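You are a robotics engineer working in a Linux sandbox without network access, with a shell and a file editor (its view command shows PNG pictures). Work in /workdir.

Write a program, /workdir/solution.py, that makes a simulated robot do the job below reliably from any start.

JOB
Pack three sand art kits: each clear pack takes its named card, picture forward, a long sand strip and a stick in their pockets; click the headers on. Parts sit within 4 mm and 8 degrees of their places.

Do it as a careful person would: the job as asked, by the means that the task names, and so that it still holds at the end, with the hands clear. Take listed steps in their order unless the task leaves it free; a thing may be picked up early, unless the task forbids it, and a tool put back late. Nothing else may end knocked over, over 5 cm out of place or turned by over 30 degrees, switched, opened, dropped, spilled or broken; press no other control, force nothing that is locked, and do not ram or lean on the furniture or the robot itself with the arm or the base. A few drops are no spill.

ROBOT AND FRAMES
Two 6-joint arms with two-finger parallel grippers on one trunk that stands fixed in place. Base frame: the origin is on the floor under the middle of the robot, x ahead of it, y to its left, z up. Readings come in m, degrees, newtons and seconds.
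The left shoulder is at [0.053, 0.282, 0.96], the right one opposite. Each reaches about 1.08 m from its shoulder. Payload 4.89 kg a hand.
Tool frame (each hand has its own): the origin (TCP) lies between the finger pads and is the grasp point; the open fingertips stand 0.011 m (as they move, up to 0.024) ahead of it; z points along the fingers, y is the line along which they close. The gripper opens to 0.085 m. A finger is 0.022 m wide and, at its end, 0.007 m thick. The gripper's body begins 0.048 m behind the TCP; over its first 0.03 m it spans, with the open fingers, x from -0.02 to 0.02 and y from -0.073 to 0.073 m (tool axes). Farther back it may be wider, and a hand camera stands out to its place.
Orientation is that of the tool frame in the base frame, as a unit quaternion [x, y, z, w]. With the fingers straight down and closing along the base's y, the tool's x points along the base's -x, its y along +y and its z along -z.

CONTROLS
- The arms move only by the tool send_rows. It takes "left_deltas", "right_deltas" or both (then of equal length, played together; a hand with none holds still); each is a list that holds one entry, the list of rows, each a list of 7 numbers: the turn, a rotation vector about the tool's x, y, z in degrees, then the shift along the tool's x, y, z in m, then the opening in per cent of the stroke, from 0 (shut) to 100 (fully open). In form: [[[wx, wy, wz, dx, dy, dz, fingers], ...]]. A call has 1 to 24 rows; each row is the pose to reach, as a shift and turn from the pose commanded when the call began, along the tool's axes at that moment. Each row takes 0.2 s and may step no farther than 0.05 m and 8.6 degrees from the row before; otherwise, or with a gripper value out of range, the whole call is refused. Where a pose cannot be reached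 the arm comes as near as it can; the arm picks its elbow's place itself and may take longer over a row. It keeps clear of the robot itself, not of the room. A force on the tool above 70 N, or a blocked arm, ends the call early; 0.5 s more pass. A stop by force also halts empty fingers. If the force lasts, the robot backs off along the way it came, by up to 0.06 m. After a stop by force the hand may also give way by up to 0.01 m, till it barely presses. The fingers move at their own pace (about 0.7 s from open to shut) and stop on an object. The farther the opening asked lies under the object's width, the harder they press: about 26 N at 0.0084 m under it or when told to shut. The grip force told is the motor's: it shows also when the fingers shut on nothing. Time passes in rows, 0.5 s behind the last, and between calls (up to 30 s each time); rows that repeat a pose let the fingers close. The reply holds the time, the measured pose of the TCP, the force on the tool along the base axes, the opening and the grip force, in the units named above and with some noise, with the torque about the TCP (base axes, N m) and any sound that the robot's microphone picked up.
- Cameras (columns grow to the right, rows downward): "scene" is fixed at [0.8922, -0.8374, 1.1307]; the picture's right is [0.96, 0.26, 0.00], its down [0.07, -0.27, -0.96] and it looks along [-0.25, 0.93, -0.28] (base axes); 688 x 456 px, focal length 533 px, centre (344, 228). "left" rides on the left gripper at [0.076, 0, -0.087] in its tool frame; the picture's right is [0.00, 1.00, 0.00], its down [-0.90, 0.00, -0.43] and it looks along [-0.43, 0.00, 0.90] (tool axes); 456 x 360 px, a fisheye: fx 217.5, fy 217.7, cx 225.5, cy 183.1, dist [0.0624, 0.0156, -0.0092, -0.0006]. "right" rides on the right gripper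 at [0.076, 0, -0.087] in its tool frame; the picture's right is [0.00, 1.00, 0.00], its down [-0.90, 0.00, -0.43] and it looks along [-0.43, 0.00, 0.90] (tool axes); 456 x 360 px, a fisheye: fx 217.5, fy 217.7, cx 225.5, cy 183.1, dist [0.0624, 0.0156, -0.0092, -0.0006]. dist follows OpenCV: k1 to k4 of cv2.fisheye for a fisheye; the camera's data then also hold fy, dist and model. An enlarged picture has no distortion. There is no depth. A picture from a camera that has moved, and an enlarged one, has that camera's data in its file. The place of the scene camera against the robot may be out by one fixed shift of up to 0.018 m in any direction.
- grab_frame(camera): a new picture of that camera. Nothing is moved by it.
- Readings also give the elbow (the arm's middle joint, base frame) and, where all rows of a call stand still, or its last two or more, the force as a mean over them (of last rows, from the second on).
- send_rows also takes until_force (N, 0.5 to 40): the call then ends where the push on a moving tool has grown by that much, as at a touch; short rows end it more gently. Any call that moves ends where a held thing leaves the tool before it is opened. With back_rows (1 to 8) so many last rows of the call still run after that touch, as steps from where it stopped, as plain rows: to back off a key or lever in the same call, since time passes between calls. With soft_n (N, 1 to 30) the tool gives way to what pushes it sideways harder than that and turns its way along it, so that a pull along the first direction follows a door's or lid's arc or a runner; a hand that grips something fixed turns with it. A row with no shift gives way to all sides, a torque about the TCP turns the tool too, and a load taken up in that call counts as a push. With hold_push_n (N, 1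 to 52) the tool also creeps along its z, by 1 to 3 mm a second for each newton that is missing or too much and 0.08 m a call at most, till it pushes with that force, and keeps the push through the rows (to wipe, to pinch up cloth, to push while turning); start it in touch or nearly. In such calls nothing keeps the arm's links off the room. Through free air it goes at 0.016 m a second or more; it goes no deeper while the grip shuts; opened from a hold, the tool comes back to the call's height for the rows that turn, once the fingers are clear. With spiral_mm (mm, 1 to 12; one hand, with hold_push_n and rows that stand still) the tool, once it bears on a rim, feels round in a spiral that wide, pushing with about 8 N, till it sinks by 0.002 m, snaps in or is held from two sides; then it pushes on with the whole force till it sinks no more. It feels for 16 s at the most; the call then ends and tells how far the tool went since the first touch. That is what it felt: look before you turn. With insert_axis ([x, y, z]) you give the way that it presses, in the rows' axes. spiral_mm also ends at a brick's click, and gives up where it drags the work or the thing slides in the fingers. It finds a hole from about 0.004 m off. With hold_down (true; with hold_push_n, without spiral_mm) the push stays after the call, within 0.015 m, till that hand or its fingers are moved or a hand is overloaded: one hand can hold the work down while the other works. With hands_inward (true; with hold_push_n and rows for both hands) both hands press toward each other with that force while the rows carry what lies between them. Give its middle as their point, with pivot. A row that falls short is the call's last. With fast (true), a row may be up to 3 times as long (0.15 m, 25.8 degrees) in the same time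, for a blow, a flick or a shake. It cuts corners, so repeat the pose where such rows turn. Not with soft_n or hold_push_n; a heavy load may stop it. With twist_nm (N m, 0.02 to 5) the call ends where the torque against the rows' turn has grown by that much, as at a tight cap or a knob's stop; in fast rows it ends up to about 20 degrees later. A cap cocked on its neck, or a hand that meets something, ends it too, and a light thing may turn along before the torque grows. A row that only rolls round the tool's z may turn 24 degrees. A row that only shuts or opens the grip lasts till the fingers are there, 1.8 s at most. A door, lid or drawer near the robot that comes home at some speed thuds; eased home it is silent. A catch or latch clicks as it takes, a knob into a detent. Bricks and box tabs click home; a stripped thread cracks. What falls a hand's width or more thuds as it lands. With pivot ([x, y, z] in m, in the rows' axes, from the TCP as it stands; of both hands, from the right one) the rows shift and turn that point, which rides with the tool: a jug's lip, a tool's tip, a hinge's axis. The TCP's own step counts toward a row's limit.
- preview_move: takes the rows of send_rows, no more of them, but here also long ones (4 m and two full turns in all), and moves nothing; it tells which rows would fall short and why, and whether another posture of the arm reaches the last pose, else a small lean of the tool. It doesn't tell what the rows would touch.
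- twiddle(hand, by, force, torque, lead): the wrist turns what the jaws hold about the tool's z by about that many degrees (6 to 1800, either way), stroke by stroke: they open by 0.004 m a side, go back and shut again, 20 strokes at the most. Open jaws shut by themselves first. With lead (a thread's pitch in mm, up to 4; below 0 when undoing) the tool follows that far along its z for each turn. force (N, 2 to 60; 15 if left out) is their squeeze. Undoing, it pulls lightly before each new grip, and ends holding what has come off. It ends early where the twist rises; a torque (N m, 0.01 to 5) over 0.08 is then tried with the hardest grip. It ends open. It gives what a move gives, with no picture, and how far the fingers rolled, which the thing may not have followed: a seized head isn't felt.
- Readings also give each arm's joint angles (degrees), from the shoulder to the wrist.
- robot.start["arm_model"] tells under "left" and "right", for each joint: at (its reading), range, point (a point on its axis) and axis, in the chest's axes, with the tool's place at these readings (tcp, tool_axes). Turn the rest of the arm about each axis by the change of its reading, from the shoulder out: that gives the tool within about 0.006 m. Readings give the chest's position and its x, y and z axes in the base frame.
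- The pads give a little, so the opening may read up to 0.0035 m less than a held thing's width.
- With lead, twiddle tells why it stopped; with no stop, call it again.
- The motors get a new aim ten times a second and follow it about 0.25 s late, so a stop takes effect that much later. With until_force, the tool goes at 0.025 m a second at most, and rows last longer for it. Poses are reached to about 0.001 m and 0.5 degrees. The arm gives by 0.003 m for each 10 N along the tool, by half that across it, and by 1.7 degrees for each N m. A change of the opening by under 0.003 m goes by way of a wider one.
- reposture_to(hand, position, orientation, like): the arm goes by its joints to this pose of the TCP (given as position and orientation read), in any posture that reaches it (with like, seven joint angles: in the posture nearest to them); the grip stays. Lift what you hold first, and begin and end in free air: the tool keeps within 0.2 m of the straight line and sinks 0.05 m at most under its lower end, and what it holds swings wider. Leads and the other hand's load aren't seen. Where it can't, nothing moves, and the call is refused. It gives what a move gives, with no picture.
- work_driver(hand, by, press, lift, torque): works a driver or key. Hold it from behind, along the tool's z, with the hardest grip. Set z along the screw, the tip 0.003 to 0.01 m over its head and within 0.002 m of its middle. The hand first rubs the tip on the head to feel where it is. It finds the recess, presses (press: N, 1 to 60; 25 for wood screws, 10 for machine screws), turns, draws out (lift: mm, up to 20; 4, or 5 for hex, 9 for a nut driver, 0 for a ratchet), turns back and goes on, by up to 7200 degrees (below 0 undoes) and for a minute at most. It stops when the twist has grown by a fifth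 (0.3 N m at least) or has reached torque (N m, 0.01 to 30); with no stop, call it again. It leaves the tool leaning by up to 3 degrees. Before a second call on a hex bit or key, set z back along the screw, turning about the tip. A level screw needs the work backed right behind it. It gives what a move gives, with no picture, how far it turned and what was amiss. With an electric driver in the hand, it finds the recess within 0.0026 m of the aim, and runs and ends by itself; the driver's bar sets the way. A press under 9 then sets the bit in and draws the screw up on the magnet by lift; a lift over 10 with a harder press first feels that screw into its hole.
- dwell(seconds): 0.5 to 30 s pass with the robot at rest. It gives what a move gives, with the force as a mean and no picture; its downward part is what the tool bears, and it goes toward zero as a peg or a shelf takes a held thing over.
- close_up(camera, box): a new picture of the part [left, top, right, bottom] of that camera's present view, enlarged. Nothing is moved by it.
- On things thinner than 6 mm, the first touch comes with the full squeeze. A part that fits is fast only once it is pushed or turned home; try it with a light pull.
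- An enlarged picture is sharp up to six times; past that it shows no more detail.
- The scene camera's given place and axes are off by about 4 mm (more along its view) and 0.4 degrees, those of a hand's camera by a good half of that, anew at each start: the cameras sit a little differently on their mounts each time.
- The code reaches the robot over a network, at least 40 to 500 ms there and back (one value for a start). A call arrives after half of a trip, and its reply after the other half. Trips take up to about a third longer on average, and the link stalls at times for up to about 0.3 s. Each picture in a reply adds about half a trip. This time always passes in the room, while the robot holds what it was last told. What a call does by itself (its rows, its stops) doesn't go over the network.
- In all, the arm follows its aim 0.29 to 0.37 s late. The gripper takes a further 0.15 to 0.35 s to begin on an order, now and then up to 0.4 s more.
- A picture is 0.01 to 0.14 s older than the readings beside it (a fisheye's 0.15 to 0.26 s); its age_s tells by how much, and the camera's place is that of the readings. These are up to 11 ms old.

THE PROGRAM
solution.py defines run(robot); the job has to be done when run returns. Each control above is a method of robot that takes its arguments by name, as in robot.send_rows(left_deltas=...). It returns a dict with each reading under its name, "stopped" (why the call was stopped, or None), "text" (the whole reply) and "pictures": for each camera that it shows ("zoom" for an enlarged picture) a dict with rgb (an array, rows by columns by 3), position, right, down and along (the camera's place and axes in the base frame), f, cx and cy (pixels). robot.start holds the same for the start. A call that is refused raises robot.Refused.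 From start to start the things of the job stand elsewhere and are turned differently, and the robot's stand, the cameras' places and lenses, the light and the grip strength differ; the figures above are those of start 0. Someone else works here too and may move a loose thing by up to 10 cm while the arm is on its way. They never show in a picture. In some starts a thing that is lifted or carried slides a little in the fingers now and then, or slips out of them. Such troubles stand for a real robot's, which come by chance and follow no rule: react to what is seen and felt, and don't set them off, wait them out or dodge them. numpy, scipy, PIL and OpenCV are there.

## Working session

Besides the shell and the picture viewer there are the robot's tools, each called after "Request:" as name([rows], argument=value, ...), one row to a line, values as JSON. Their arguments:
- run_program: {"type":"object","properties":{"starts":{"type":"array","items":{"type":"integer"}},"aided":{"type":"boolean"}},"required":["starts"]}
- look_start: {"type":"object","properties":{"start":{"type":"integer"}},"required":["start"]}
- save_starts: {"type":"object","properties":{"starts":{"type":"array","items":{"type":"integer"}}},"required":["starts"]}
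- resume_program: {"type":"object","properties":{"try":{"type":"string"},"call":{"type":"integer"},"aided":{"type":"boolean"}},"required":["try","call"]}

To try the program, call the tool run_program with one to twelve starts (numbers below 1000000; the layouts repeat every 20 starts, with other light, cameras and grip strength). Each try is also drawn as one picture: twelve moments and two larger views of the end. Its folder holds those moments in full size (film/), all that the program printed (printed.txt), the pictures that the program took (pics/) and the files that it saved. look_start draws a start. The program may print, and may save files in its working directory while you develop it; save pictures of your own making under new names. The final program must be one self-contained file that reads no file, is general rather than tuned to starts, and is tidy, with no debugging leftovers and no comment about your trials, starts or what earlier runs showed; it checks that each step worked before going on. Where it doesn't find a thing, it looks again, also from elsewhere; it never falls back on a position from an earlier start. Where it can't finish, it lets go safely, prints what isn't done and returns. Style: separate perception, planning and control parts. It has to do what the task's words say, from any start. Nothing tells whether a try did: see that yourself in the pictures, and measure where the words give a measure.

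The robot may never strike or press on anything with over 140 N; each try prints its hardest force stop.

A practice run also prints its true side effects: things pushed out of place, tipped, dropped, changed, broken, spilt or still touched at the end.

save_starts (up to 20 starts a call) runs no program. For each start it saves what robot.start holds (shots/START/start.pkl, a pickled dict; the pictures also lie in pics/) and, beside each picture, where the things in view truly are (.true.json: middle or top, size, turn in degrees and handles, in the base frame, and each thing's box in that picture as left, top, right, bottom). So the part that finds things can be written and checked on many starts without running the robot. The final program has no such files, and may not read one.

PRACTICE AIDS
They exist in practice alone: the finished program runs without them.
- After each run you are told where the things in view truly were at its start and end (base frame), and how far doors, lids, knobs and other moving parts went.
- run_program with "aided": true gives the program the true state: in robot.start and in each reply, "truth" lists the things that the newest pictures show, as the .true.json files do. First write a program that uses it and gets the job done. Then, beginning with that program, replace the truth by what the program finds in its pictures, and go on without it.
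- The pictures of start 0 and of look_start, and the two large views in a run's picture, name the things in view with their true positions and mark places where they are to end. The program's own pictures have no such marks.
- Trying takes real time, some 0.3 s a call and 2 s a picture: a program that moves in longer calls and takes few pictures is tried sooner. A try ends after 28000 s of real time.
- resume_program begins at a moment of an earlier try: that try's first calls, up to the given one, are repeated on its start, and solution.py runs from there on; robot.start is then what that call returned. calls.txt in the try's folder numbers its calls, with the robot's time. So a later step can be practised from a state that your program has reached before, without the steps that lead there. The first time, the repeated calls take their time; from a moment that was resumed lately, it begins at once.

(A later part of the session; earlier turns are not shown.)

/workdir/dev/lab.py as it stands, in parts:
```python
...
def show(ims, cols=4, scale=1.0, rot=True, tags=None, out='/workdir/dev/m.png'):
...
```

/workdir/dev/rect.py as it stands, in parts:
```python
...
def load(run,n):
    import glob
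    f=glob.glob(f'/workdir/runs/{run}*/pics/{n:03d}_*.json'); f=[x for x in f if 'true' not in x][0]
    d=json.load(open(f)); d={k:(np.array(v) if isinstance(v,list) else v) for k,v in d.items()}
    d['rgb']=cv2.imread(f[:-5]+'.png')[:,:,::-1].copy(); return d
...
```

Request:
run_program(starts=[138,160,161,162,163,165,166,168,169,170,178,173])

```text
start 138: the program ran to its end; ended at 622 s after 344 calls; force stops 0; side effects: none; picture: runs/052_start138/film.png
truly, at the start (base frame, m): fish card middle [0.809, 0.37, 0.824], turned -90.0 degrees; car card middle [0.865, 0.292, 0.824], turned -90.0 degrees; deer card middle [0.753, 0.448, 0.824], turned -90.0 degrees; long sand strip middle [0.752, -0.145, 0.798], turned -90.0 degrees; long bamboo stick middle [0.754, -0.189, 0.809], turned -90.0 degrees; long sand strip middle [0.812, -0.145, 0.798], turned -90.0 degrees; long bamboo stick middle [0.814, -0.189, 0.809], turned -90.0 degrees; long sand strip middle [0.872, -0.145, 0.798], turned -90.0 degrees; long bamboo stick middle [0.874, -0.189, 0.809], turned -90.0 degrees; red header middle [0.794, -0.315, 0.781], turned -57.0 degrees; red header middle [0.805, -0.106, 0.781], turned 179.0 degrees; red header middle [0.92, -0.348, 0.781], turned 113.0 degrees
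truly, at the end (base frame, m): fish card middle [0.81, 0.163, 0.83], turned -90.0 degrees; car card middle [0.81, 0.065, 0.83], turned -90.0 degrees; deer card middle [0.81, -0.031, 0.83], turned -90.0 degrees; long sand strip middle [0.801, 0.18, 0.855], turned -90.0 degrees; long bamboo stick middle [0.802, 0.135, 0.844], turned -90.0 degrees; long sand strip middle [0.801, 0.083, 0.855], turned -91.0 degrees; long bamboo stick middle [0.802, 0.038, 0.844], turned -90.0 degrees; long sand strip middle [0.801, -0.014, 0.855], turned -93.0 degrees; long bamboo stick middle [0.803, -0.059, 0.844], turned -90.0 degrees; red header middle [0.803, 0.161, 0.905], turned -90.0 degrees; red header middle [0.803, -0.033, 0.905], turned -90.0 degrees; red header middle [0.803, 0.064, 0.905], turned -90.0 degrees; clear triple pack middle [0.806, 0.064, 0.829], turned -90.0 degrees; small usb plug middle [0.896, 0.027, 0.763], turned -30.0 degrees

start 160: the program ran to its end; ended at 4184 s after 1986 calls; force stops 0; side effects: none; picture: runs/052_start160/film.png
truly, at the start (base frame, m): fish card middle [0.759, 0.42, 0.824], turned -90.0 degrees; car card middle [0.815, 0.342, 0.824], turned -90.0 degrees; deer card middle [0.703, 0.498, 0.824], turned -90.0 degrees; long sand strip middle [0.702, -0.095, 0.798], turned -90.0 degrees; long bamboo stick middle [0.704, -0.139, 0.809], turned -90.0 degrees; long sand strip middle [0.762, -0.095, 0.798], turned -90.0 degrees; long bamboo stick middle [0.764, -0.139, 0.809], turned -90.0 degrees; long sand strip middle [0.822, -0.095, 0.798], turned -90.0 degrees; long bamboo stick middle [0.824, -0.139, 0.809], turned -90.0 degrees; red header middle [0.881, -0.175, 0.781], turned -116.0 degrees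; red header middle [0.893, -0.309, 0.781], turned 95.0 degrees; red header middle [0.756, -0.225, 0.781], turned 57.0 degrees; clear triple pack middle [0.756, 0.115, 0.829], turned -90.0 degrees
truly, at the end (base frame, m): fish card middle [0.761, 0.211, 0.83], turned -90.0 degrees; car card middle [0.76, 0.114, 0.83], turned -90.0 degrees; deer card middle [0.76, 0.019, 0.83], turned -91.0 degrees; long sand strip middle [0.75, 0.23, 0.855], turned -90.0 degrees; long sand strip middle [0.75, 0.132, 0.855], turned -90.0 degrees; long sand strip middle [0.75, 0.037, 0.855], turned -90.0 degrees; red header middle [0.752, 0.211, 0.905], turned -90.0 degrees; red header middle [0.893, -0.309, 0.781], turned 95.0 degrees; red header middle [0.67, -0.236, 0.768], turned -132.0 degrees; clear triple pack middle [0.756, 0.114, 0.829], turned -90.0 degrees; small usb plug middle [0.846, 0.077, 0.763], turned -30.0 degrees
truly, parts that move: yellow tray right inner wall turns from 90 (shut) to 0 (open) degrees: 0 at the start, 0 to 0 on the way, 0 at the end; yellow tray right wall top turns from 90 (shut) to 0 (open) degrees: 0 at the start, 0 to 0 on the way, 0 at the end; yellow tray right front ear turns from 90 (shut) to 0 (open) degrees: 0 at the start, 0 to 0 on the way, 0 at the end; top stock drawer slides from 0 (shut) to 475 (open) mm: 0 at the start, 0 to 0 on the way, 0 at the end
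Not done: the strip of pack 2 from the left.
Not done: the stick of pack 2 from the left.
Not done: the stick of pack 3 from the left.
Not done: the header of pack 2 from the left.
Not done: the header of pack 3 from the left.

start 161: the program ran to its end; ended at 674 s after 340 calls; force stops 0; side effects: none; picture: runs/052_start161/film.png
truly, at the start (base frame, m): fish card middle [0.709, 0.42, 0.824], turned -90.0 degrees; car card middle [0.765, 0.342, 0.824], turned -90.0 degrees; deer card middle [0.653, 0.498, 0.824], turned -90.0 degrees; long sand strip middle [0.652, -0.095, 0.798], turned -90.0 degrees; long bamboo stick middle [0.654, -0.139, 0.809], turned -90.0 degrees; long sand strip middle [0.712, -0.095, 0.798], turned -90.0 degrees; long bamboo stick middle [0.714, -0.139, 0.809], turned -90.0 degrees; long sand strip middle [0.772, -0.095, 0.798], turned -90.0 degrees; long bamboo stick middle [0.774, -0.139, 0.809], turned -90.0 degrees; red header middle [0.709, -0.244, 0.781], turned -24.0 degrees; red header middle [0.803, -0.346, 0.781], turned -48.0 degrees; red header middle [0.833, -0.208, 0.781], turned 83.0 degrees; clear triple pack middle [0.706, 0.115, 0.829], turned -90.0 degrees
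truly, at the end (base frame, m): fish card middle [0.71, 0.211, 0.83], turned -90.0 degrees; car card middle [0.711, 0.115, 0.83], turned -89.0 degrees; deer card middle [0.71, 0.017, 0.83], turned -90.0 degrees; long sand strip middle [0.7, 0.231, 0.855], turned -90.0 degrees; long bamboo stick middle [0.702, 0.185, 0.844], turned -90.0 degrees; long sand strip middle [0.7, 0.132, 0.855], turned -90.0 degrees; long bamboo stick middle [0.701, 0.086, 0.844], turned -90.0 degrees; long sand strip middle [0.7, 0.036, 0.855], turned -90.0 degrees; long bamboo stick middle [0.701, -0.01, 0.844], turned -90.0 degrees; red header middle [0.703, 0.211, 0.905], turned -90.0 degrees; red header middle [0.703, 0.114, 0.905], turned -90.0 degrees; red header middle [0.703, 0.017, 0.905], turned 90.0 degrees; clear triple pack middle [0.706, 0.114, 0.829], turned -90.0 degrees; small usb plug middle [0.796, 0.077, 0.763], turned -30.0 degrees

start 162: the program ran to its end; ended at 676 s after 354 calls; force stops 0; side effects: none; picture: runs/052_start162/film.png
truly, at the start (base frame, m): fish card middle [0.709, 0.32, 0.824], turned -90.0 degrees; car card middle [0.765, 0.242, 0.824], turned -90.0 degrees; deer card middle [0.653, 0.398, 0.824], turned -90.0 degrees; long sand strip middle [0.652, -0.195, 0.798], turned -90.0 degrees; long bamboo stick middle [0.654, -0.239, 0.809], turned -90.0 degrees; long sand strip middle [0.712, -0.195, 0.798], turned -90.0 degrees; long bamboo stick middle [0.714, -0.239, 0.809], turned -90.0 degrees; long sand strip middle [0.772, -0.195, 0.798], turned -90.0 degrees; long bamboo stick middle [0.774, -0.239, 0.809], turned -90.0 degrees; red header middle [0.617, -0.085, 0.781], turned -85.0 degrees; red header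 middle [0.73, -0.403, 0.781], turned -127.0 degrees; red header middle [0.831, -0.314, 0.781], turned -94.0 degrees; clear triple pack middle [0.706, 0.015, 0.829], turned -90.0 degrees
truly, at the end (base frame, m): fish card middle [0.71, 0.112, 0.83], turned -90.0 degrees; car card middle [0.71, 0.013, 0.83], turned -90.0 degrees; deer card middle [0.71, -0.084, 0.83], turned -90.0 degrees; long sand strip middle [0.701, 0.129, 0.855], turned -90.0 degrees; long bamboo stick middle [0.702, 0.084, 0.844], turned -79.0 degrees; long sand strip middle [0.701, 0.033, 0.855], turned -92.0 degrees; long bamboo stick middle [0.702, -0.013, 0.844], turned -90.0 degrees; long sand strip middle [0.701, -0.063, 0.855], turned -89.0 degrees; long bamboo stick middle [0.702, -0.11, 0.844], turned -89.0 degrees; red header middle [0.702, 0.111, 0.905], turned -90.0 degrees; red header middle [0.702, 0.014, 0.905], turned -90.0 degrees; red header middle [0.702, -0.083, 0.905], turned -90.0 degrees; clear triple pack middle [0.706, 0.014, 0.829], turned -90.0 degrees; small usb plug middle [0.796, -0.023, 0.763], turned -30.0 degrees

start 163: the program ran to its end; ended at 619 s after 344 calls; force stops 0; side effects: none; picture: runs/052_start163/film.png
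truly, at the start (base frame, m): fish card middle [0.659, 0.27, 0.824], turned -90.0 degrees; car card middle [0.715, 0.192, 0.824], turned -90.0 degrees; deer card middle [0.603, 0.348, 0.824], turned -90.0 degrees; long sand strip middle [0.602, -0.245, 0.798], turned -90.0 degrees; long bamboo stick middle [0.604, -0.289, 0.809], turned -90.0 degrees; long sand strip middle [0.662, -0.245, 0.798], turned -90.0 degrees; long bamboo stick middle [0.664, -0.289, 0.809], turned -90.0 degrees; long sand strip middle [0.722, -0.245, 0.798], turned -90.0 degrees; long bamboo stick middle [0.724, -0.289, 0.809], turned -90.0 degrees; red header middle [0.796, -0.26, 0.781], turned 87.0 degrees; red header middle [0.653, -0.442, 0.781], turned 102.0 degrees; red header middle [0.781, -0.374, 0.781], turned 91.0 degrees; clear triple pack middle [0.656, -0.035, 0.829], turned -90.0 degrees; large usb plug middle [0.855, 0.154, 0.763], turned -90.0 degrees
truly, at the end (base frame, m): fish card middle [0.661, 0.061, 0.83], turned -90.0 degrees; car card middle [0.66, -0.035, 0.83], turned -90.0 degrees; deer card middle [0.661, -0.131, 0.83], turned -90.0 degrees; long sand strip middle [0.652, 0.081, 0.855], turned -91.0 degrees; long bamboo stick middle [0.654, 0.036, 0.844], turned -91.0 degrees; long sand strip middle [0.652, -0.017, 0.855], turned -89.0 degrees; long bamboo stick middle [0.652, -0.061, 0.844], turned -90.0 degrees; long sand strip middle [0.652, -0.113, 0.855], turned -91.0 degrees; long bamboo stick middle [0.652, -0.159, 0.844], turned -59.0 degrees; red header middle [0.654, -0.132, 0.905], turned 90.0 degrees; red header middle [0.654, 0.062, 0.905], turned 90.0 degrees; red header middle [0.654, -0.035, 0.905], turned 90.0 degrees; clear triple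 pack middle [0.656, -0.035, 0.829], turned -90.0 degrees; small usb plug middle [0.746, -0.073, 0.763], turned -30.0 degrees

start 165: the program ran to its end; ended at 681 s after 317 calls; force stops 0; side effects: none; picture: runs/052_start165/film.png
truly, at the start (base frame, m): fish card middle [0.809, 0.22, 0.824], turned -90.0 degrees; car card middle [0.865, 0.142, 0.824], turned -90.0 degrees; deer card middle [0.753, 0.298, 0.824], turned -90.0 degrees; long sand strip middle [0.752, -0.295, 0.798], turned -90.0 degrees; long bamboo stick middle [0.754, -0.339, 0.809], turned -90.0 degrees; long sand strip middle [0.812, -0.295, 0.798], turned -90.0 degrees; long bamboo stick middle [0.814, -0.339, 0.809], turned -90.0 degrees; long sand strip middle [0.872, -0.295, 0.798], turned -90.0 degrees; long bamboo stick middle [0.874, -0.339, 0.809], turned -90.0 degrees; red header middle [0.749, -0.472, 0.781], turned 92.0 degrees; red header middle [0.952, -0.235, 0.781], turned 11.0 degrees; red header middle [0.934, -0.47, 0.781], turned 87.0 degrees; clear triple pack middle [0.806, -0.085, 0.829], turned -90.0 degrees
truly, at the end (base frame, m): fish card middle [0.811, 0.013, 0.83], turned -91.0 degrees; car card middle [0.81, -0.086, 0.83], turned -90.0 degrees; deer card middle [0.81, -0.183, 0.83], turned -90.0 degrees; long sand strip middle [0.801, 0.03, 0.855], turned -90.0 degrees; long bamboo stick middle [0.801, -0.015, 0.844], turned -90.0 degrees; long sand strip middle [0.8, -0.067, 0.855], turned -90.0 degrees; long bamboo stick middle [0.802, -0.112, 0.844], turned -92.0 degrees; long sand strip middle [0.801, -0.164, 0.855], turned -91.0 degrees; long bamboo stick middle [0.802, -0.209, 0.844], turned -91.0 degrees;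 red header middle [0.803, 0.012, 0.905], turned 90.0 degrees; red header middle [0.803, -0.085, 0.905], turned 90.0 degrees; red header middle [0.803, -0.182, 0.905], turned 90.0 degrees; clear triple pack middle [0.806, -0.085, 0.829], turned -90.0 degrees; small usb plug middle [0.896, -0.123, 0.763], turned -30.0 degrees
truly, parts that move: yellow tray right inner wall turns from 90 (shut) to 0 (open) degrees: 0 at the start, 0 to 0 on the way, 0 at the end

start 166: the program ran to its end; ended at 623 s after 342 calls; force stops 0; side effects: none; picture: runs/052_start166/film.png
truly, at the start (base frame, m): fish card middle [0.709, 0.42, 0.824], turned -90.0 degrees; car card middle [0.765, 0.342, 0.824], turned -90.0 degrees; deer card middle [0.653, 0.498, 0.824], turned -90.0 degrees; long sand strip middle [0.652, -0.095, 0.798], turned -90.0 degrees; long bamboo stick middle [0.654, -0.139, 0.809], turned -90.0 degrees; long sand strip middle [0.712, -0.095, 0.798], turned -90.0 degrees; long bamboo stick middle [0.714, -0.139, 0.809], turned -90.0 degrees; long sand strip middle [0.772, -0.095, 0.798], turned -90.0 degrees; long bamboo stick middle [0.774, -0.139, 0.809], turned -90.0 degrees; red header middle [0.642, -0.257, 0.781], turned 102.0 degrees; red header middle [0.734, -0.213, 0.781], turned 17.0 degrees; red header middle [0.841, -0.259, 0.781], turned -88.0 degrees; clear triple pack middle [0.706, 0.115, 0.829], turned -90.0 degrees; small usb plug middle [0.796, 0.077, 0.763], turned -30.0 degrees; large usb plug middle [0.905, 0.305, 0.763], turned -90.0 degrees
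truly, at the end (base frame, m): fish card middle [0.71, 0.213, 0.83], turned -90.0 degrees; car card middle [0.71, 0.115, 0.83], turned -90.0 degrees; deer card middle [0.71, 0.018, 0.83], turned -90.0 degrees; long sand strip middle [0.7, 0.229, 0.855], turned -87.0 degrees; long bamboo stick middle [0.701, 0.185, 0.844], turned -91.0 degrees; long sand strip middle [0.7, 0.132, 0.855], turned -90.0 degrees; long bamboo stick middle [0.701, 0.087, 0.844], turned -90.0 degrees; long sand strip middle [0.7, 0.037, 0.855], turned -92.0 degrees; long bamboo stick middle [0.702, -0.009, 0.844], turned -91.0 degrees; red header middle [0.701, 0.212, 0.905], turned 90.0 degrees; red header middle [0.701, 0.115, 0.905], turned 90.0 degrees; red header middle [0.701, 0.018, 0.905], turned -90.0 degrees; clear triple pack middle [0.705, 0.115, 0.829], turned -90.0 degrees; small usb plug middle [0.796, 0.077, 0.763], turned -30.0 degrees

start 168: the program ran to its end; ended at 618 s after 330 calls; force stops 0; side effects: none; picture: runs/052_start168/film.png
truly, at the start (base frame, m): fish card middle [0.759, 0.32, 0.824], turned -90.0 degrees; car card middle [0.815, 0.242, 0.824], turned -90.0 degrees; deer card middle [0.703, 0.398, 0.824], turned -90.0 degrees; long sand strip middle [0.702, -0.195, 0.798], turned -90.0 degrees; long bamboo stick middle [0.704, -0.239, 0.809], turned -90.0 degrees; long sand strip middle [0.762, -0.195, 0.798], turned -90.0 degrees; long bamboo stick middle [0.764, -0.239, 0.809], turned -90.0 degrees; long sand strip middle [0.822, -0.195, 0.798], turned -90.0 degrees; long bamboo stick middle [0.824, -0.239, 0.809], turned -90.0 degrees; red header middle [0.726, -0.321, 0.781], turned 11.0 degrees; red header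 middle [0.728, -0.449, 0.781], turned 137.0 degrees; red header middle [0.883, -0.391, 0.781], turned -119.0 degrees; clear triple pack middle [0.756, 0.015, 0.829], turned -90.0 degrees
truly, at the end (base frame, m): fish card middle [0.761, 0.112, 0.83], turned -90.0 degrees; car card middle [0.76, 0.013, 0.83], turned -90.0 degrees; deer card middle [0.76, -0.083, 0.83], turned -90.0 degrees; long sand strip middle [0.75, 0.131, 0.855], turned -90.0 degrees; long bamboo stick middle [0.751, 0.085, 0.844], turned -90.0 degrees; long sand strip middle [0.75, 0.033, 0.855], turned -90.0 degrees; long bamboo stick middle [0.751, -0.014, 0.844], turned -90.0 degrees; long sand strip middle [0.75, -0.063, 0.855], turned -90.0 degrees; long bamboo stick middle [0.751, -0.111, 0.844], turned -89.0 degrees; red header middle [0.752, 0.111, 0.905], turned 90.0 degrees; red header middle [0.752, 0.014, 0.905], turned 90.0 degrees; red header middle [0.752, -0.083, 0.905], turned -90.0 degrees; clear triple pack middle [0.756, 0.014, 0.829], turned -90.0 degrees; small usb plug middle [0.846, -0.023, 0.763], turned -30.0 degrees

start 169: the program ran to its end; ended at 610 s after 325 calls; force stops 0; side effects: none; picture: runs/052_start169/film.png
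truly, at the start (base frame, m): fish card middle [0.659, 0.27, 0.824], turned -90.0 degrees; car card middle [0.715, 0.192, 0.824], turned -90.0 degrees; deer card middle [0.603, 0.348, 0.824], turned -90.0 degrees; long sand strip middle [0.602, -0.245, 0.798], turned -90.0 degrees; long bamboo stick middle [0.604, -0.289, 0.809], turned -90.0 degrees; long sand strip middle [0.662, -0.245, 0.798], turned -90.0 degrees; long bamboo stick middle [0.664, -0.289, 0.809], turned -90.0 degrees; long sand strip middle [0.722, -0.245, 0.798], turned -90.0 degrees; long bamboo stick middle [0.724, -0.289, 0.809], turned -90.0 degrees; red header middle [0.778, -0.204, 0.781], turned 122.0 degrees; red header middle [0.649, -0.437, 0.781], turned -53.0 degrees; red header middle [0.785, -0.452, 0.781], turned 88.0 degrees; clear triple pack middle [0.656, -0.035, 0.829], turned -90.0 degrees
truly, at the end (base frame, m): fish card middle [0.66, 0.062, 0.83], turned -91.0 degrees; car card middle [0.66, -0.034, 0.83], turned -90.0 degrees; deer card middle [0.661, -0.133, 0.83], turned -89.0 degrees; long sand strip middle [0.651, 0.082, 0.855], turned -91.0 degrees; long bamboo stick middle [0.652, 0.034, 0.844], turned -90.0 degrees; long sand strip middle [0.651, -0.015, 0.855], turned -90.0 degrees; long bamboo stick middle [0.652, -0.061, 0.844], turned -90.0 degrees; long sand strip middle [0.65, -0.112, 0.855], turned -89.0 degrees; long bamboo stick middle [0.651, -0.158, 0.844], turned -89.0 degrees; red header middle [0.653, -0.035, 0.905], turned 90.0 degrees; red header middle [0.653, 0.062, 0.905], turned -90.0 degrees; red header middle [0.653, -0.132, 0.905], turned 90.0 degrees; clear triple pack middle [0.656, -0.035, 0.829], turned -90.0 degrees; small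 usb plug middle [0.746, -0.073, 0.763], turned -30.0 degrees

start 170: the program ran to its end; ended at 600 s after 341 calls; force stops 0; side effects: none; picture: runs/052_start170/film.png
truly, at the start (base frame, m): fish card middle [0.709, 0.37, 0.824], turned -90.0 degrees; car card middle [0.765, 0.292, 0.824], turned -90.0 degrees; deer card middle [0.653, 0.448, 0.824], turned -90.0 degrees; long sand strip middle [0.652, -0.145, 0.798], turned -90.0 degrees; long bamboo stick middle [0.654, -0.189, 0.809], turned -90.0 degrees; long sand strip middle [0.712, -0.145, 0.798], turned -90.0 degrees; long bamboo stick middle [0.714, -0.189, 0.809], turned -90.0 degrees; long sand strip middle [0.772, -0.145, 0.798], turned -90.0 degrees; long bamboo stick middle [0.774, -0.189, 0.809], turned -90.0 degrees; red header middle [0.725, -0.325, 0.781], turned 55.0 degrees; red header middle [0.828, -0.218, 0.781], turned 76.0 degrees; red header middle [0.825, -0.06, 0.781], turned -4.0 degrees; clear triple pack middle [0.706, 0.065, 0.829], turned -90.0 degrees
truly, at the end (base frame, m): fish card middle [0.71, 0.162, 0.83], turned -90.0 degrees; car card middle [0.71, 0.066, 0.83], turned -90.0 degrees; deer card middle [0.71, -0.031, 0.83], turned -90.0 degrees; long sand strip middle [0.701, 0.181, 0.855], turned -89.0 degrees; long bamboo stick middle [0.702, 0.136, 0.844], turned -88.0 degrees; long sand strip middle [0.701, 0.085, 0.855], turned -88.0 degrees; long bamboo stick middle [0.702, 0.038, 0.844], turned -111.0 degrees; long sand strip middle [0.701, -0.013, 0.855], turned -91.0 degrees; long bamboo stick middle [0.702, -0.058, 0.844], turned -67.0 degrees; red header middle [0.703, 0.162, 0.905], turned 90.0 degrees; red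 header middle [0.703, -0.032, 0.905], turned 91.0 degrees; red header middle [0.703, 0.065, 0.905], turned 91.0 degrees; clear triple pack middle [0.706, 0.065, 0.829], turned -90.0 degrees; small usb plug middle [0.796, 0.027, 0.763], turned -30.0 degrees

start 178: the program ran to its end; ended at 599 s after 345 calls; force stops 0; side effects: none; picture: runs/052_start178/film.png
truly, at the start (base frame, m): fish card middle [0.809, 0.37, 0.824], turned -90.0 degrees; car card middle [0.865, 0.292, 0.824], turned -90.0 degrees; deer card middle [0.753, 0.448, 0.824], turned -90.0 degrees; long sand strip middle [0.752, -0.145, 0.798], turned -90.0 degrees; long bamboo stick middle [0.754, -0.189, 0.809], turned -90.0 degrees; long sand strip middle [0.812, -0.145, 0.798], turned -90.0 degrees; long bamboo stick middle [0.814, -0.189, 0.809], turned -90.0 degrees; long sand strip middle [0.872, -0.145, 0.798], turned -90.0 degrees; long bamboo stick middle [0.874, -0.189, 0.809], turned -90.0 degrees; red header middle [0.794, -0.316, 0.781], turned -57.0 degrees; red header middle [0.805, -0.106, 0.781], turned 179.0 degrees; red header middle [0.92, -0.348, 0.781], turned 113.0 degrees; clear triple pack middle [0.806, 0.065, 0.829], turned -90.0 degrees
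truly, at the end (base frame, m): fish card middle [0.81, 0.161, 0.83], turned -90.0 degrees; car card middle [0.811, 0.064, 0.83], turned -90.0 degrees; deer card middle [0.81, -0.033, 0.83], turned -90.0 degrees; long sand strip middle [0.801, 0.181, 0.855], turned -90.0 degrees; long bamboo stick middle [0.802, 0.136, 0.844], turned -90.0 degrees; long sand strip middle [0.802, 0.084, 0.855], turned -85.0 degrees; long bamboo stick middle [0.802, 0.038, 0.844], turned -90.0 degrees; long sand strip middle [0.801, -0.014, 0.855], turned -93.0 degrees; long bamboo stick middle [0.802, -0.058, 0.844], turned -88.0 degrees; red header middle [0.803, 0.162, 0.905], turned -90.0 degrees; red header middle [0.803, -0.032, 0.905], turned -90.0 degrees; red header middle [0.803, 0.065, 0.905], turned -90.0 degrees; clear triple pack middle [0.806, 0.065, 0.829], turned -90.0 degrees
truly, parts that move: yellow tray right inner wall turns from 90 (shut) to 0 (open) degrees: 0 at the start, 0 to 0 on the way, 0 at the end

start 173: the program ran to its end; ended at 598 s after 326 calls; force stops 0; side effects: none; picture: runs/052_start173/film.png
truly, at the start (base frame, m): fish card middle [0.759, 0.22, 0.824], turned -90.0 degrees; car card middle [0.815, 0.142, 0.824], turned -90.0 degrees; deer card middle [0.703, 0.298, 0.824], turned -90.0 degrees; long sand strip middle [0.702, -0.295, 0.798], turned -90.0 degrees; long bamboo stick middle [0.704, -0.339, 0.809], turned -90.0 degrees; long sand strip middle [0.762, -0.295, 0.798], turned -90.0 degrees; long bamboo stick middle [0.764, -0.339, 0.809], turned -90.0 degrees; long sand strip middle [0.822, -0.295, 0.798], turned -90.0 degrees; long bamboo stick middle [0.824, -0.339, 0.809], turned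 -90.0 degrees; red header middle [0.695, -0.432, 0.781], turned -89.0 degrees; red header middle [0.763, -0.432, 0.781], turned -87.0 degrees; red header middle [0.848, -0.474, 0.781], turned 66.0 degrees; clear triple pack middle [0.756, -0.085, 0.829], turned -90.0 degrees
truly, at the end (base frame, m): fish card middle [0.76, 0.01, 0.83], turned -90.0 degrees; car card middle [0.76, -0.086, 0.83], turned -90.0 degrees; deer card middle [0.761, -0.182, 0.83], turned -90.0 degrees; long sand strip middle [0.752, 0.03, 0.855], turned -89.0 degrees; long bamboo stick middle [0.752, -0.016, 0.844], turned -95.0 degrees; long sand strip middle [0.751, -0.066, 0.855], turned -91.0 degrees; long bamboo stick middle [0.752, -0.112, 0.844], turned -90.0 degrees; long sand strip middle [0.751, -0.163, 0.855], turned -90.0 degrees; long bamboo stick middle [0.752, -0.209, 0.844], turned -90.0 degrees; red header middle [0.753, 0.012, 0.905], turned -90.0 degrees; red header middle [0.753, -0.085, 0.905], turned -90.0 degrees; red header middle [0.753, -0.182, 0.905], turned 90.0 degrees; clear triple pack middle [0.756, -0.085, 0.829], turned -90.0 degrees
```

View /workdir/runs/052_start160/film.png

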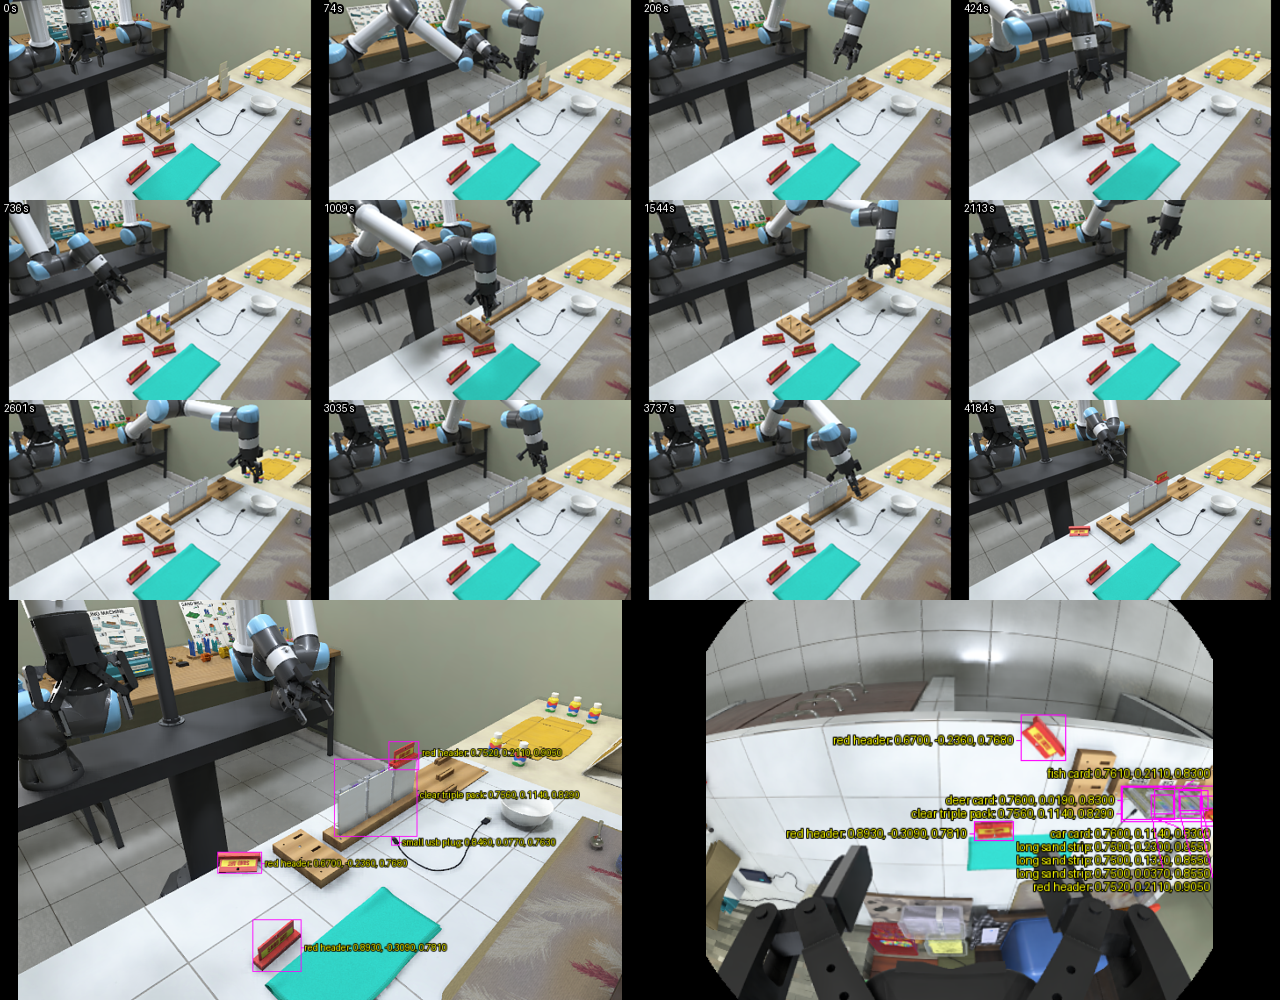

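```bash
cd /workdir; cmp solution.py runs/052_start160/solution.py && echo same; grep -n "^STICK = \|^HEADER = " -A9 solution.py; python3 - <<'E'
import json
for t in json.load(open('/workdir/shots/0/pics/000_scene.true.json'))['things']:
    if 'stick' in t['name'] or 'header' in t['name']: print(t)
E
for d in runs/052_*; do echo $d $(grep -c dwell $d/calls.txt); done; grep -n dwell runs/052_start160/calls.txt | head -30
```

```text
same
195:STICK = Kind('stick', (box(2.7, 2.7, (0, 90)),), BAMBOO,
196-             ((BAMBOO, 2.0, lattice(0, 0, (80, 72, 76, 84))),
197-              (BAMBOO, -1.2, lattice(0, (-6, 6), (72, 78, 84))),
198-              (BAMBOO, -0.6, lattice(0, 0, (95, 99)))),
199-             ((sliver, 1.0, lattice(0, 0, range(3, 88, 4))),
200-              (sliver, -0.3, lattice(0, 0, (-8, -4, 94, 98)))),
201-             clear=0.8, rest=90, foot=4, play=(6, 6, 0, 5, 5, 0), thickness=3, bite=20, pocket=(-2.7, -26.8, -93))
202:HEADER = Kind('header', (box(24, 91, (0, 10)), box(3, 80, (10, 42))), HEADER_COLOURS,
203-              ((RED, 1.0, lattice(0, (18, -18, -35, 35), 38)),
204-               (HEADER_COLOURS, 1.0, lattice((-9, 9), (-40, -20, 0, 20, 40), 6)),
205-               (HEADER_COLOURS, -0.5, lattice(0, (-54, 54), (0, 40))),
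206-               (HEADER_COLOURS, -0.5, lattice((-21, 21), (-38, 0, 38), 0))),
207-              ((HEADER_COLOURS, 0.2, lattice(0, range(-36, 37, 12), (14, 21, 28))),
208-               (RED, 0.3, lattice(0, range(-39, 40, 13), 41)),
209-               (RED, 0.1, lattice(0, (-39, 39), (20, 30, 36))),
210-               (HEADER_COLOURS, 0.4, lattice((-11, 11), (-44, -30, 0, 30, 44), (1, 9))),
211-               (HEADER_COLOURS, -0.1, lattice((-12, 12), (-49, 49), (0, 10))),
{'name': 'long bamboo stick', 'centre': [0.704, -0.139, 0.809], 'size': [0.003, 0.003, 0.09], 'yaw': -90.0, 'tilt': 3, 'foot_top_z': [0.764, 0.854], 'box': [342, 267, 345, 312]}
{'name': 'long bamboo stick', 'centre': [0.764, -0.139, 0.809], 'size': [0.003, 0.003, 0.09], 'yaw': -90.0, 'tilt': 3, 'foot_top_z': [0.764, 0.854], 'box': [382, 271, 387, 316]}
{'name': 'long bamboo stick', 'centre': [0.824, -0.139, 0.809], 'size': [0.003, 0.003, 0.09], 'yaw': -90.0, 'tilt': 3, 'foot_top_z': [0.764, 0.854], 'box': [424, 275, 430, 321]}
{'name': 'red header', 'centre': [0.881, -0.175, 0.781], 'size': [0.091, 0.024, 0.042], 'yaw': -116.0, 'tilt': 0, 'foot_top_z': [0.76, 0.802], 'box': [440, 315, 490, 371]}
{'name': 'red header', 'centre': [0.893, -0.309, 0.781], 'size': [0.091, 0.024, 0.042], 'yaw': 95.0, 'tilt': 0, 'foot_top_z': [0.76, 0.802], 'box': [459, 363, 486, 445]}
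{'name': 'red header', 'centre': [0.756, -0.225, 0.781], 'size': [0.091, 0.024, 0.042], 'yaw': 57.0, 'tilt': 0, 'foot_top_z': [0.76, 0.802], 'box': [332, 322, 395, 377]}
runs/052_start138 0
runs/052_start160 12
runs/052_start161 3
runs/052_start162 0
runs/052_start163 0
runs/052_start165 0
runs/052_start166 0
runs/052_start168 0
runs/052_start169 0
runs/052_start170 3
runs/052_start173 0
runs/052_start178 0
79:79 141.2 s dwell
80:80 142.3 s dwell
81:81 143.4 s dwell
83:83 146.7 s dwell
84:84 147.8 s dwell
85:85 148.9 s dwell
101:101 182.7 s dwell
102:102 183.8 s dwell
103:103 185.0 s dwell
1896:1896 4020.2 s dwell
1897:1897 4021.4 s dwell
1898:1898 4022.5 s dwell
```

```bash
cd /workdir/dev; cat > v160.py <<'E'
from lab import *
fs=sorted(glob.glob('/workdir/runs/052_start160/pics/*_zoom.json'),key=lambda f:int(os.path.basename(f).split('_')[0]))
fr=[f for f in fs if (j:=json.load(open(f)))['along'][0]>0.96 and j['position'][0]<0.6]
print(len(fs),len(fr),fs[-1])
fr=fr if len(fr)<=36 else fr[:12]+fr[-24:]
show([cv2.imread(f[:-4]+'png') for f in fr],cols=6,scale=0.5,tags=[os.path.basename(f)[:-10]+' y%.2f'%json.load(open(f))['position'][1] for f in fr])
E
timeout 60 python v160.py; for s in 161 170; do grep -B3 -A8 -m1 dwell ../runs/052_start$s/calls.txt | tr '\n' ';'; echo; done; sed -n 1888,1906p ../runs/052_start160/calls.txt | tr '\n' ';'
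```

```text
686 92 /workdir/runs/052_start160/pics/2067_zoom.json
26 47.9 s send_rows;27 49.6 s send_rows;28 52.0 s send_rows;29 53.3 s dwell;30 54.5 s dwell;31 55.7 s dwell;32 60.6 s send_rows;33 60.9 s grab_frame;34 63.5 s send_rows;35 63.8 s close_up;36 66.3 s send_rows;37 66.5 s close_up;
230 403.4 s send_rows;231 405.1 s send_rows;232 407.5 s send_rows;233 408.6 s dwell;234 409.6 s dwell;235 410.7 s dwell;236 416.1 s send_rows;237 418.6 s send_rows;238 418.6 s close_up;239 423.0 s send_rows;240 423.1 s close_up;241 427.6 s send_rows;
1888 4006.9 s send_rows;1889 4007.1 s close_up;1890 4008.7 s send_rows;1891 4011.1 s send_rows;1892 4012.8 s send_rows;1893 4015.2 s send_rows;1894 4017.0 s send_rows;1895 4019.1 s send_rows;1896 4020.2 s dwell;1897 4021.4 s dwell;1898 4022.5 s dwell;1899 4026.7 s send_rows;1900 4026.8 s grab_frame;1901 4027.1 s close_up;1902 4027.4 s close_up;1903 4027.8 s close_up;1904 4028.2 s close_up;1905 4028.5 s close_up;1906 4032.4 s send_rows;
```

View /workdir/dev/m.png

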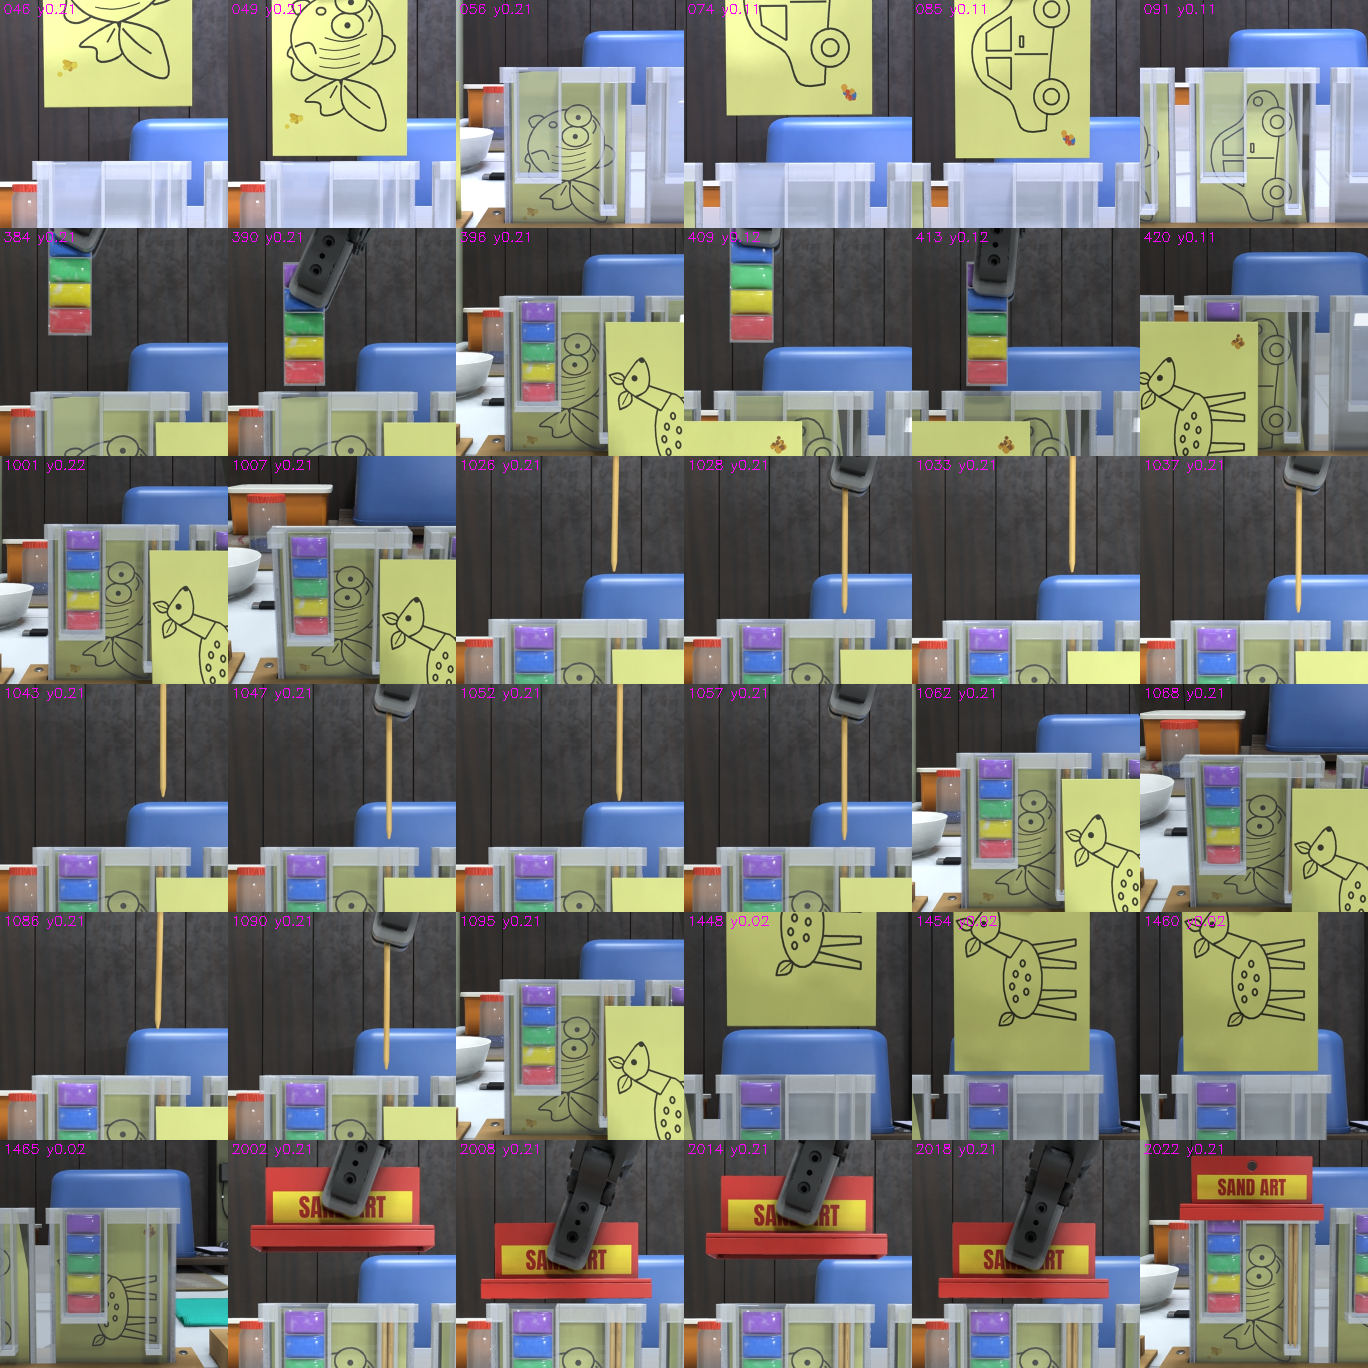

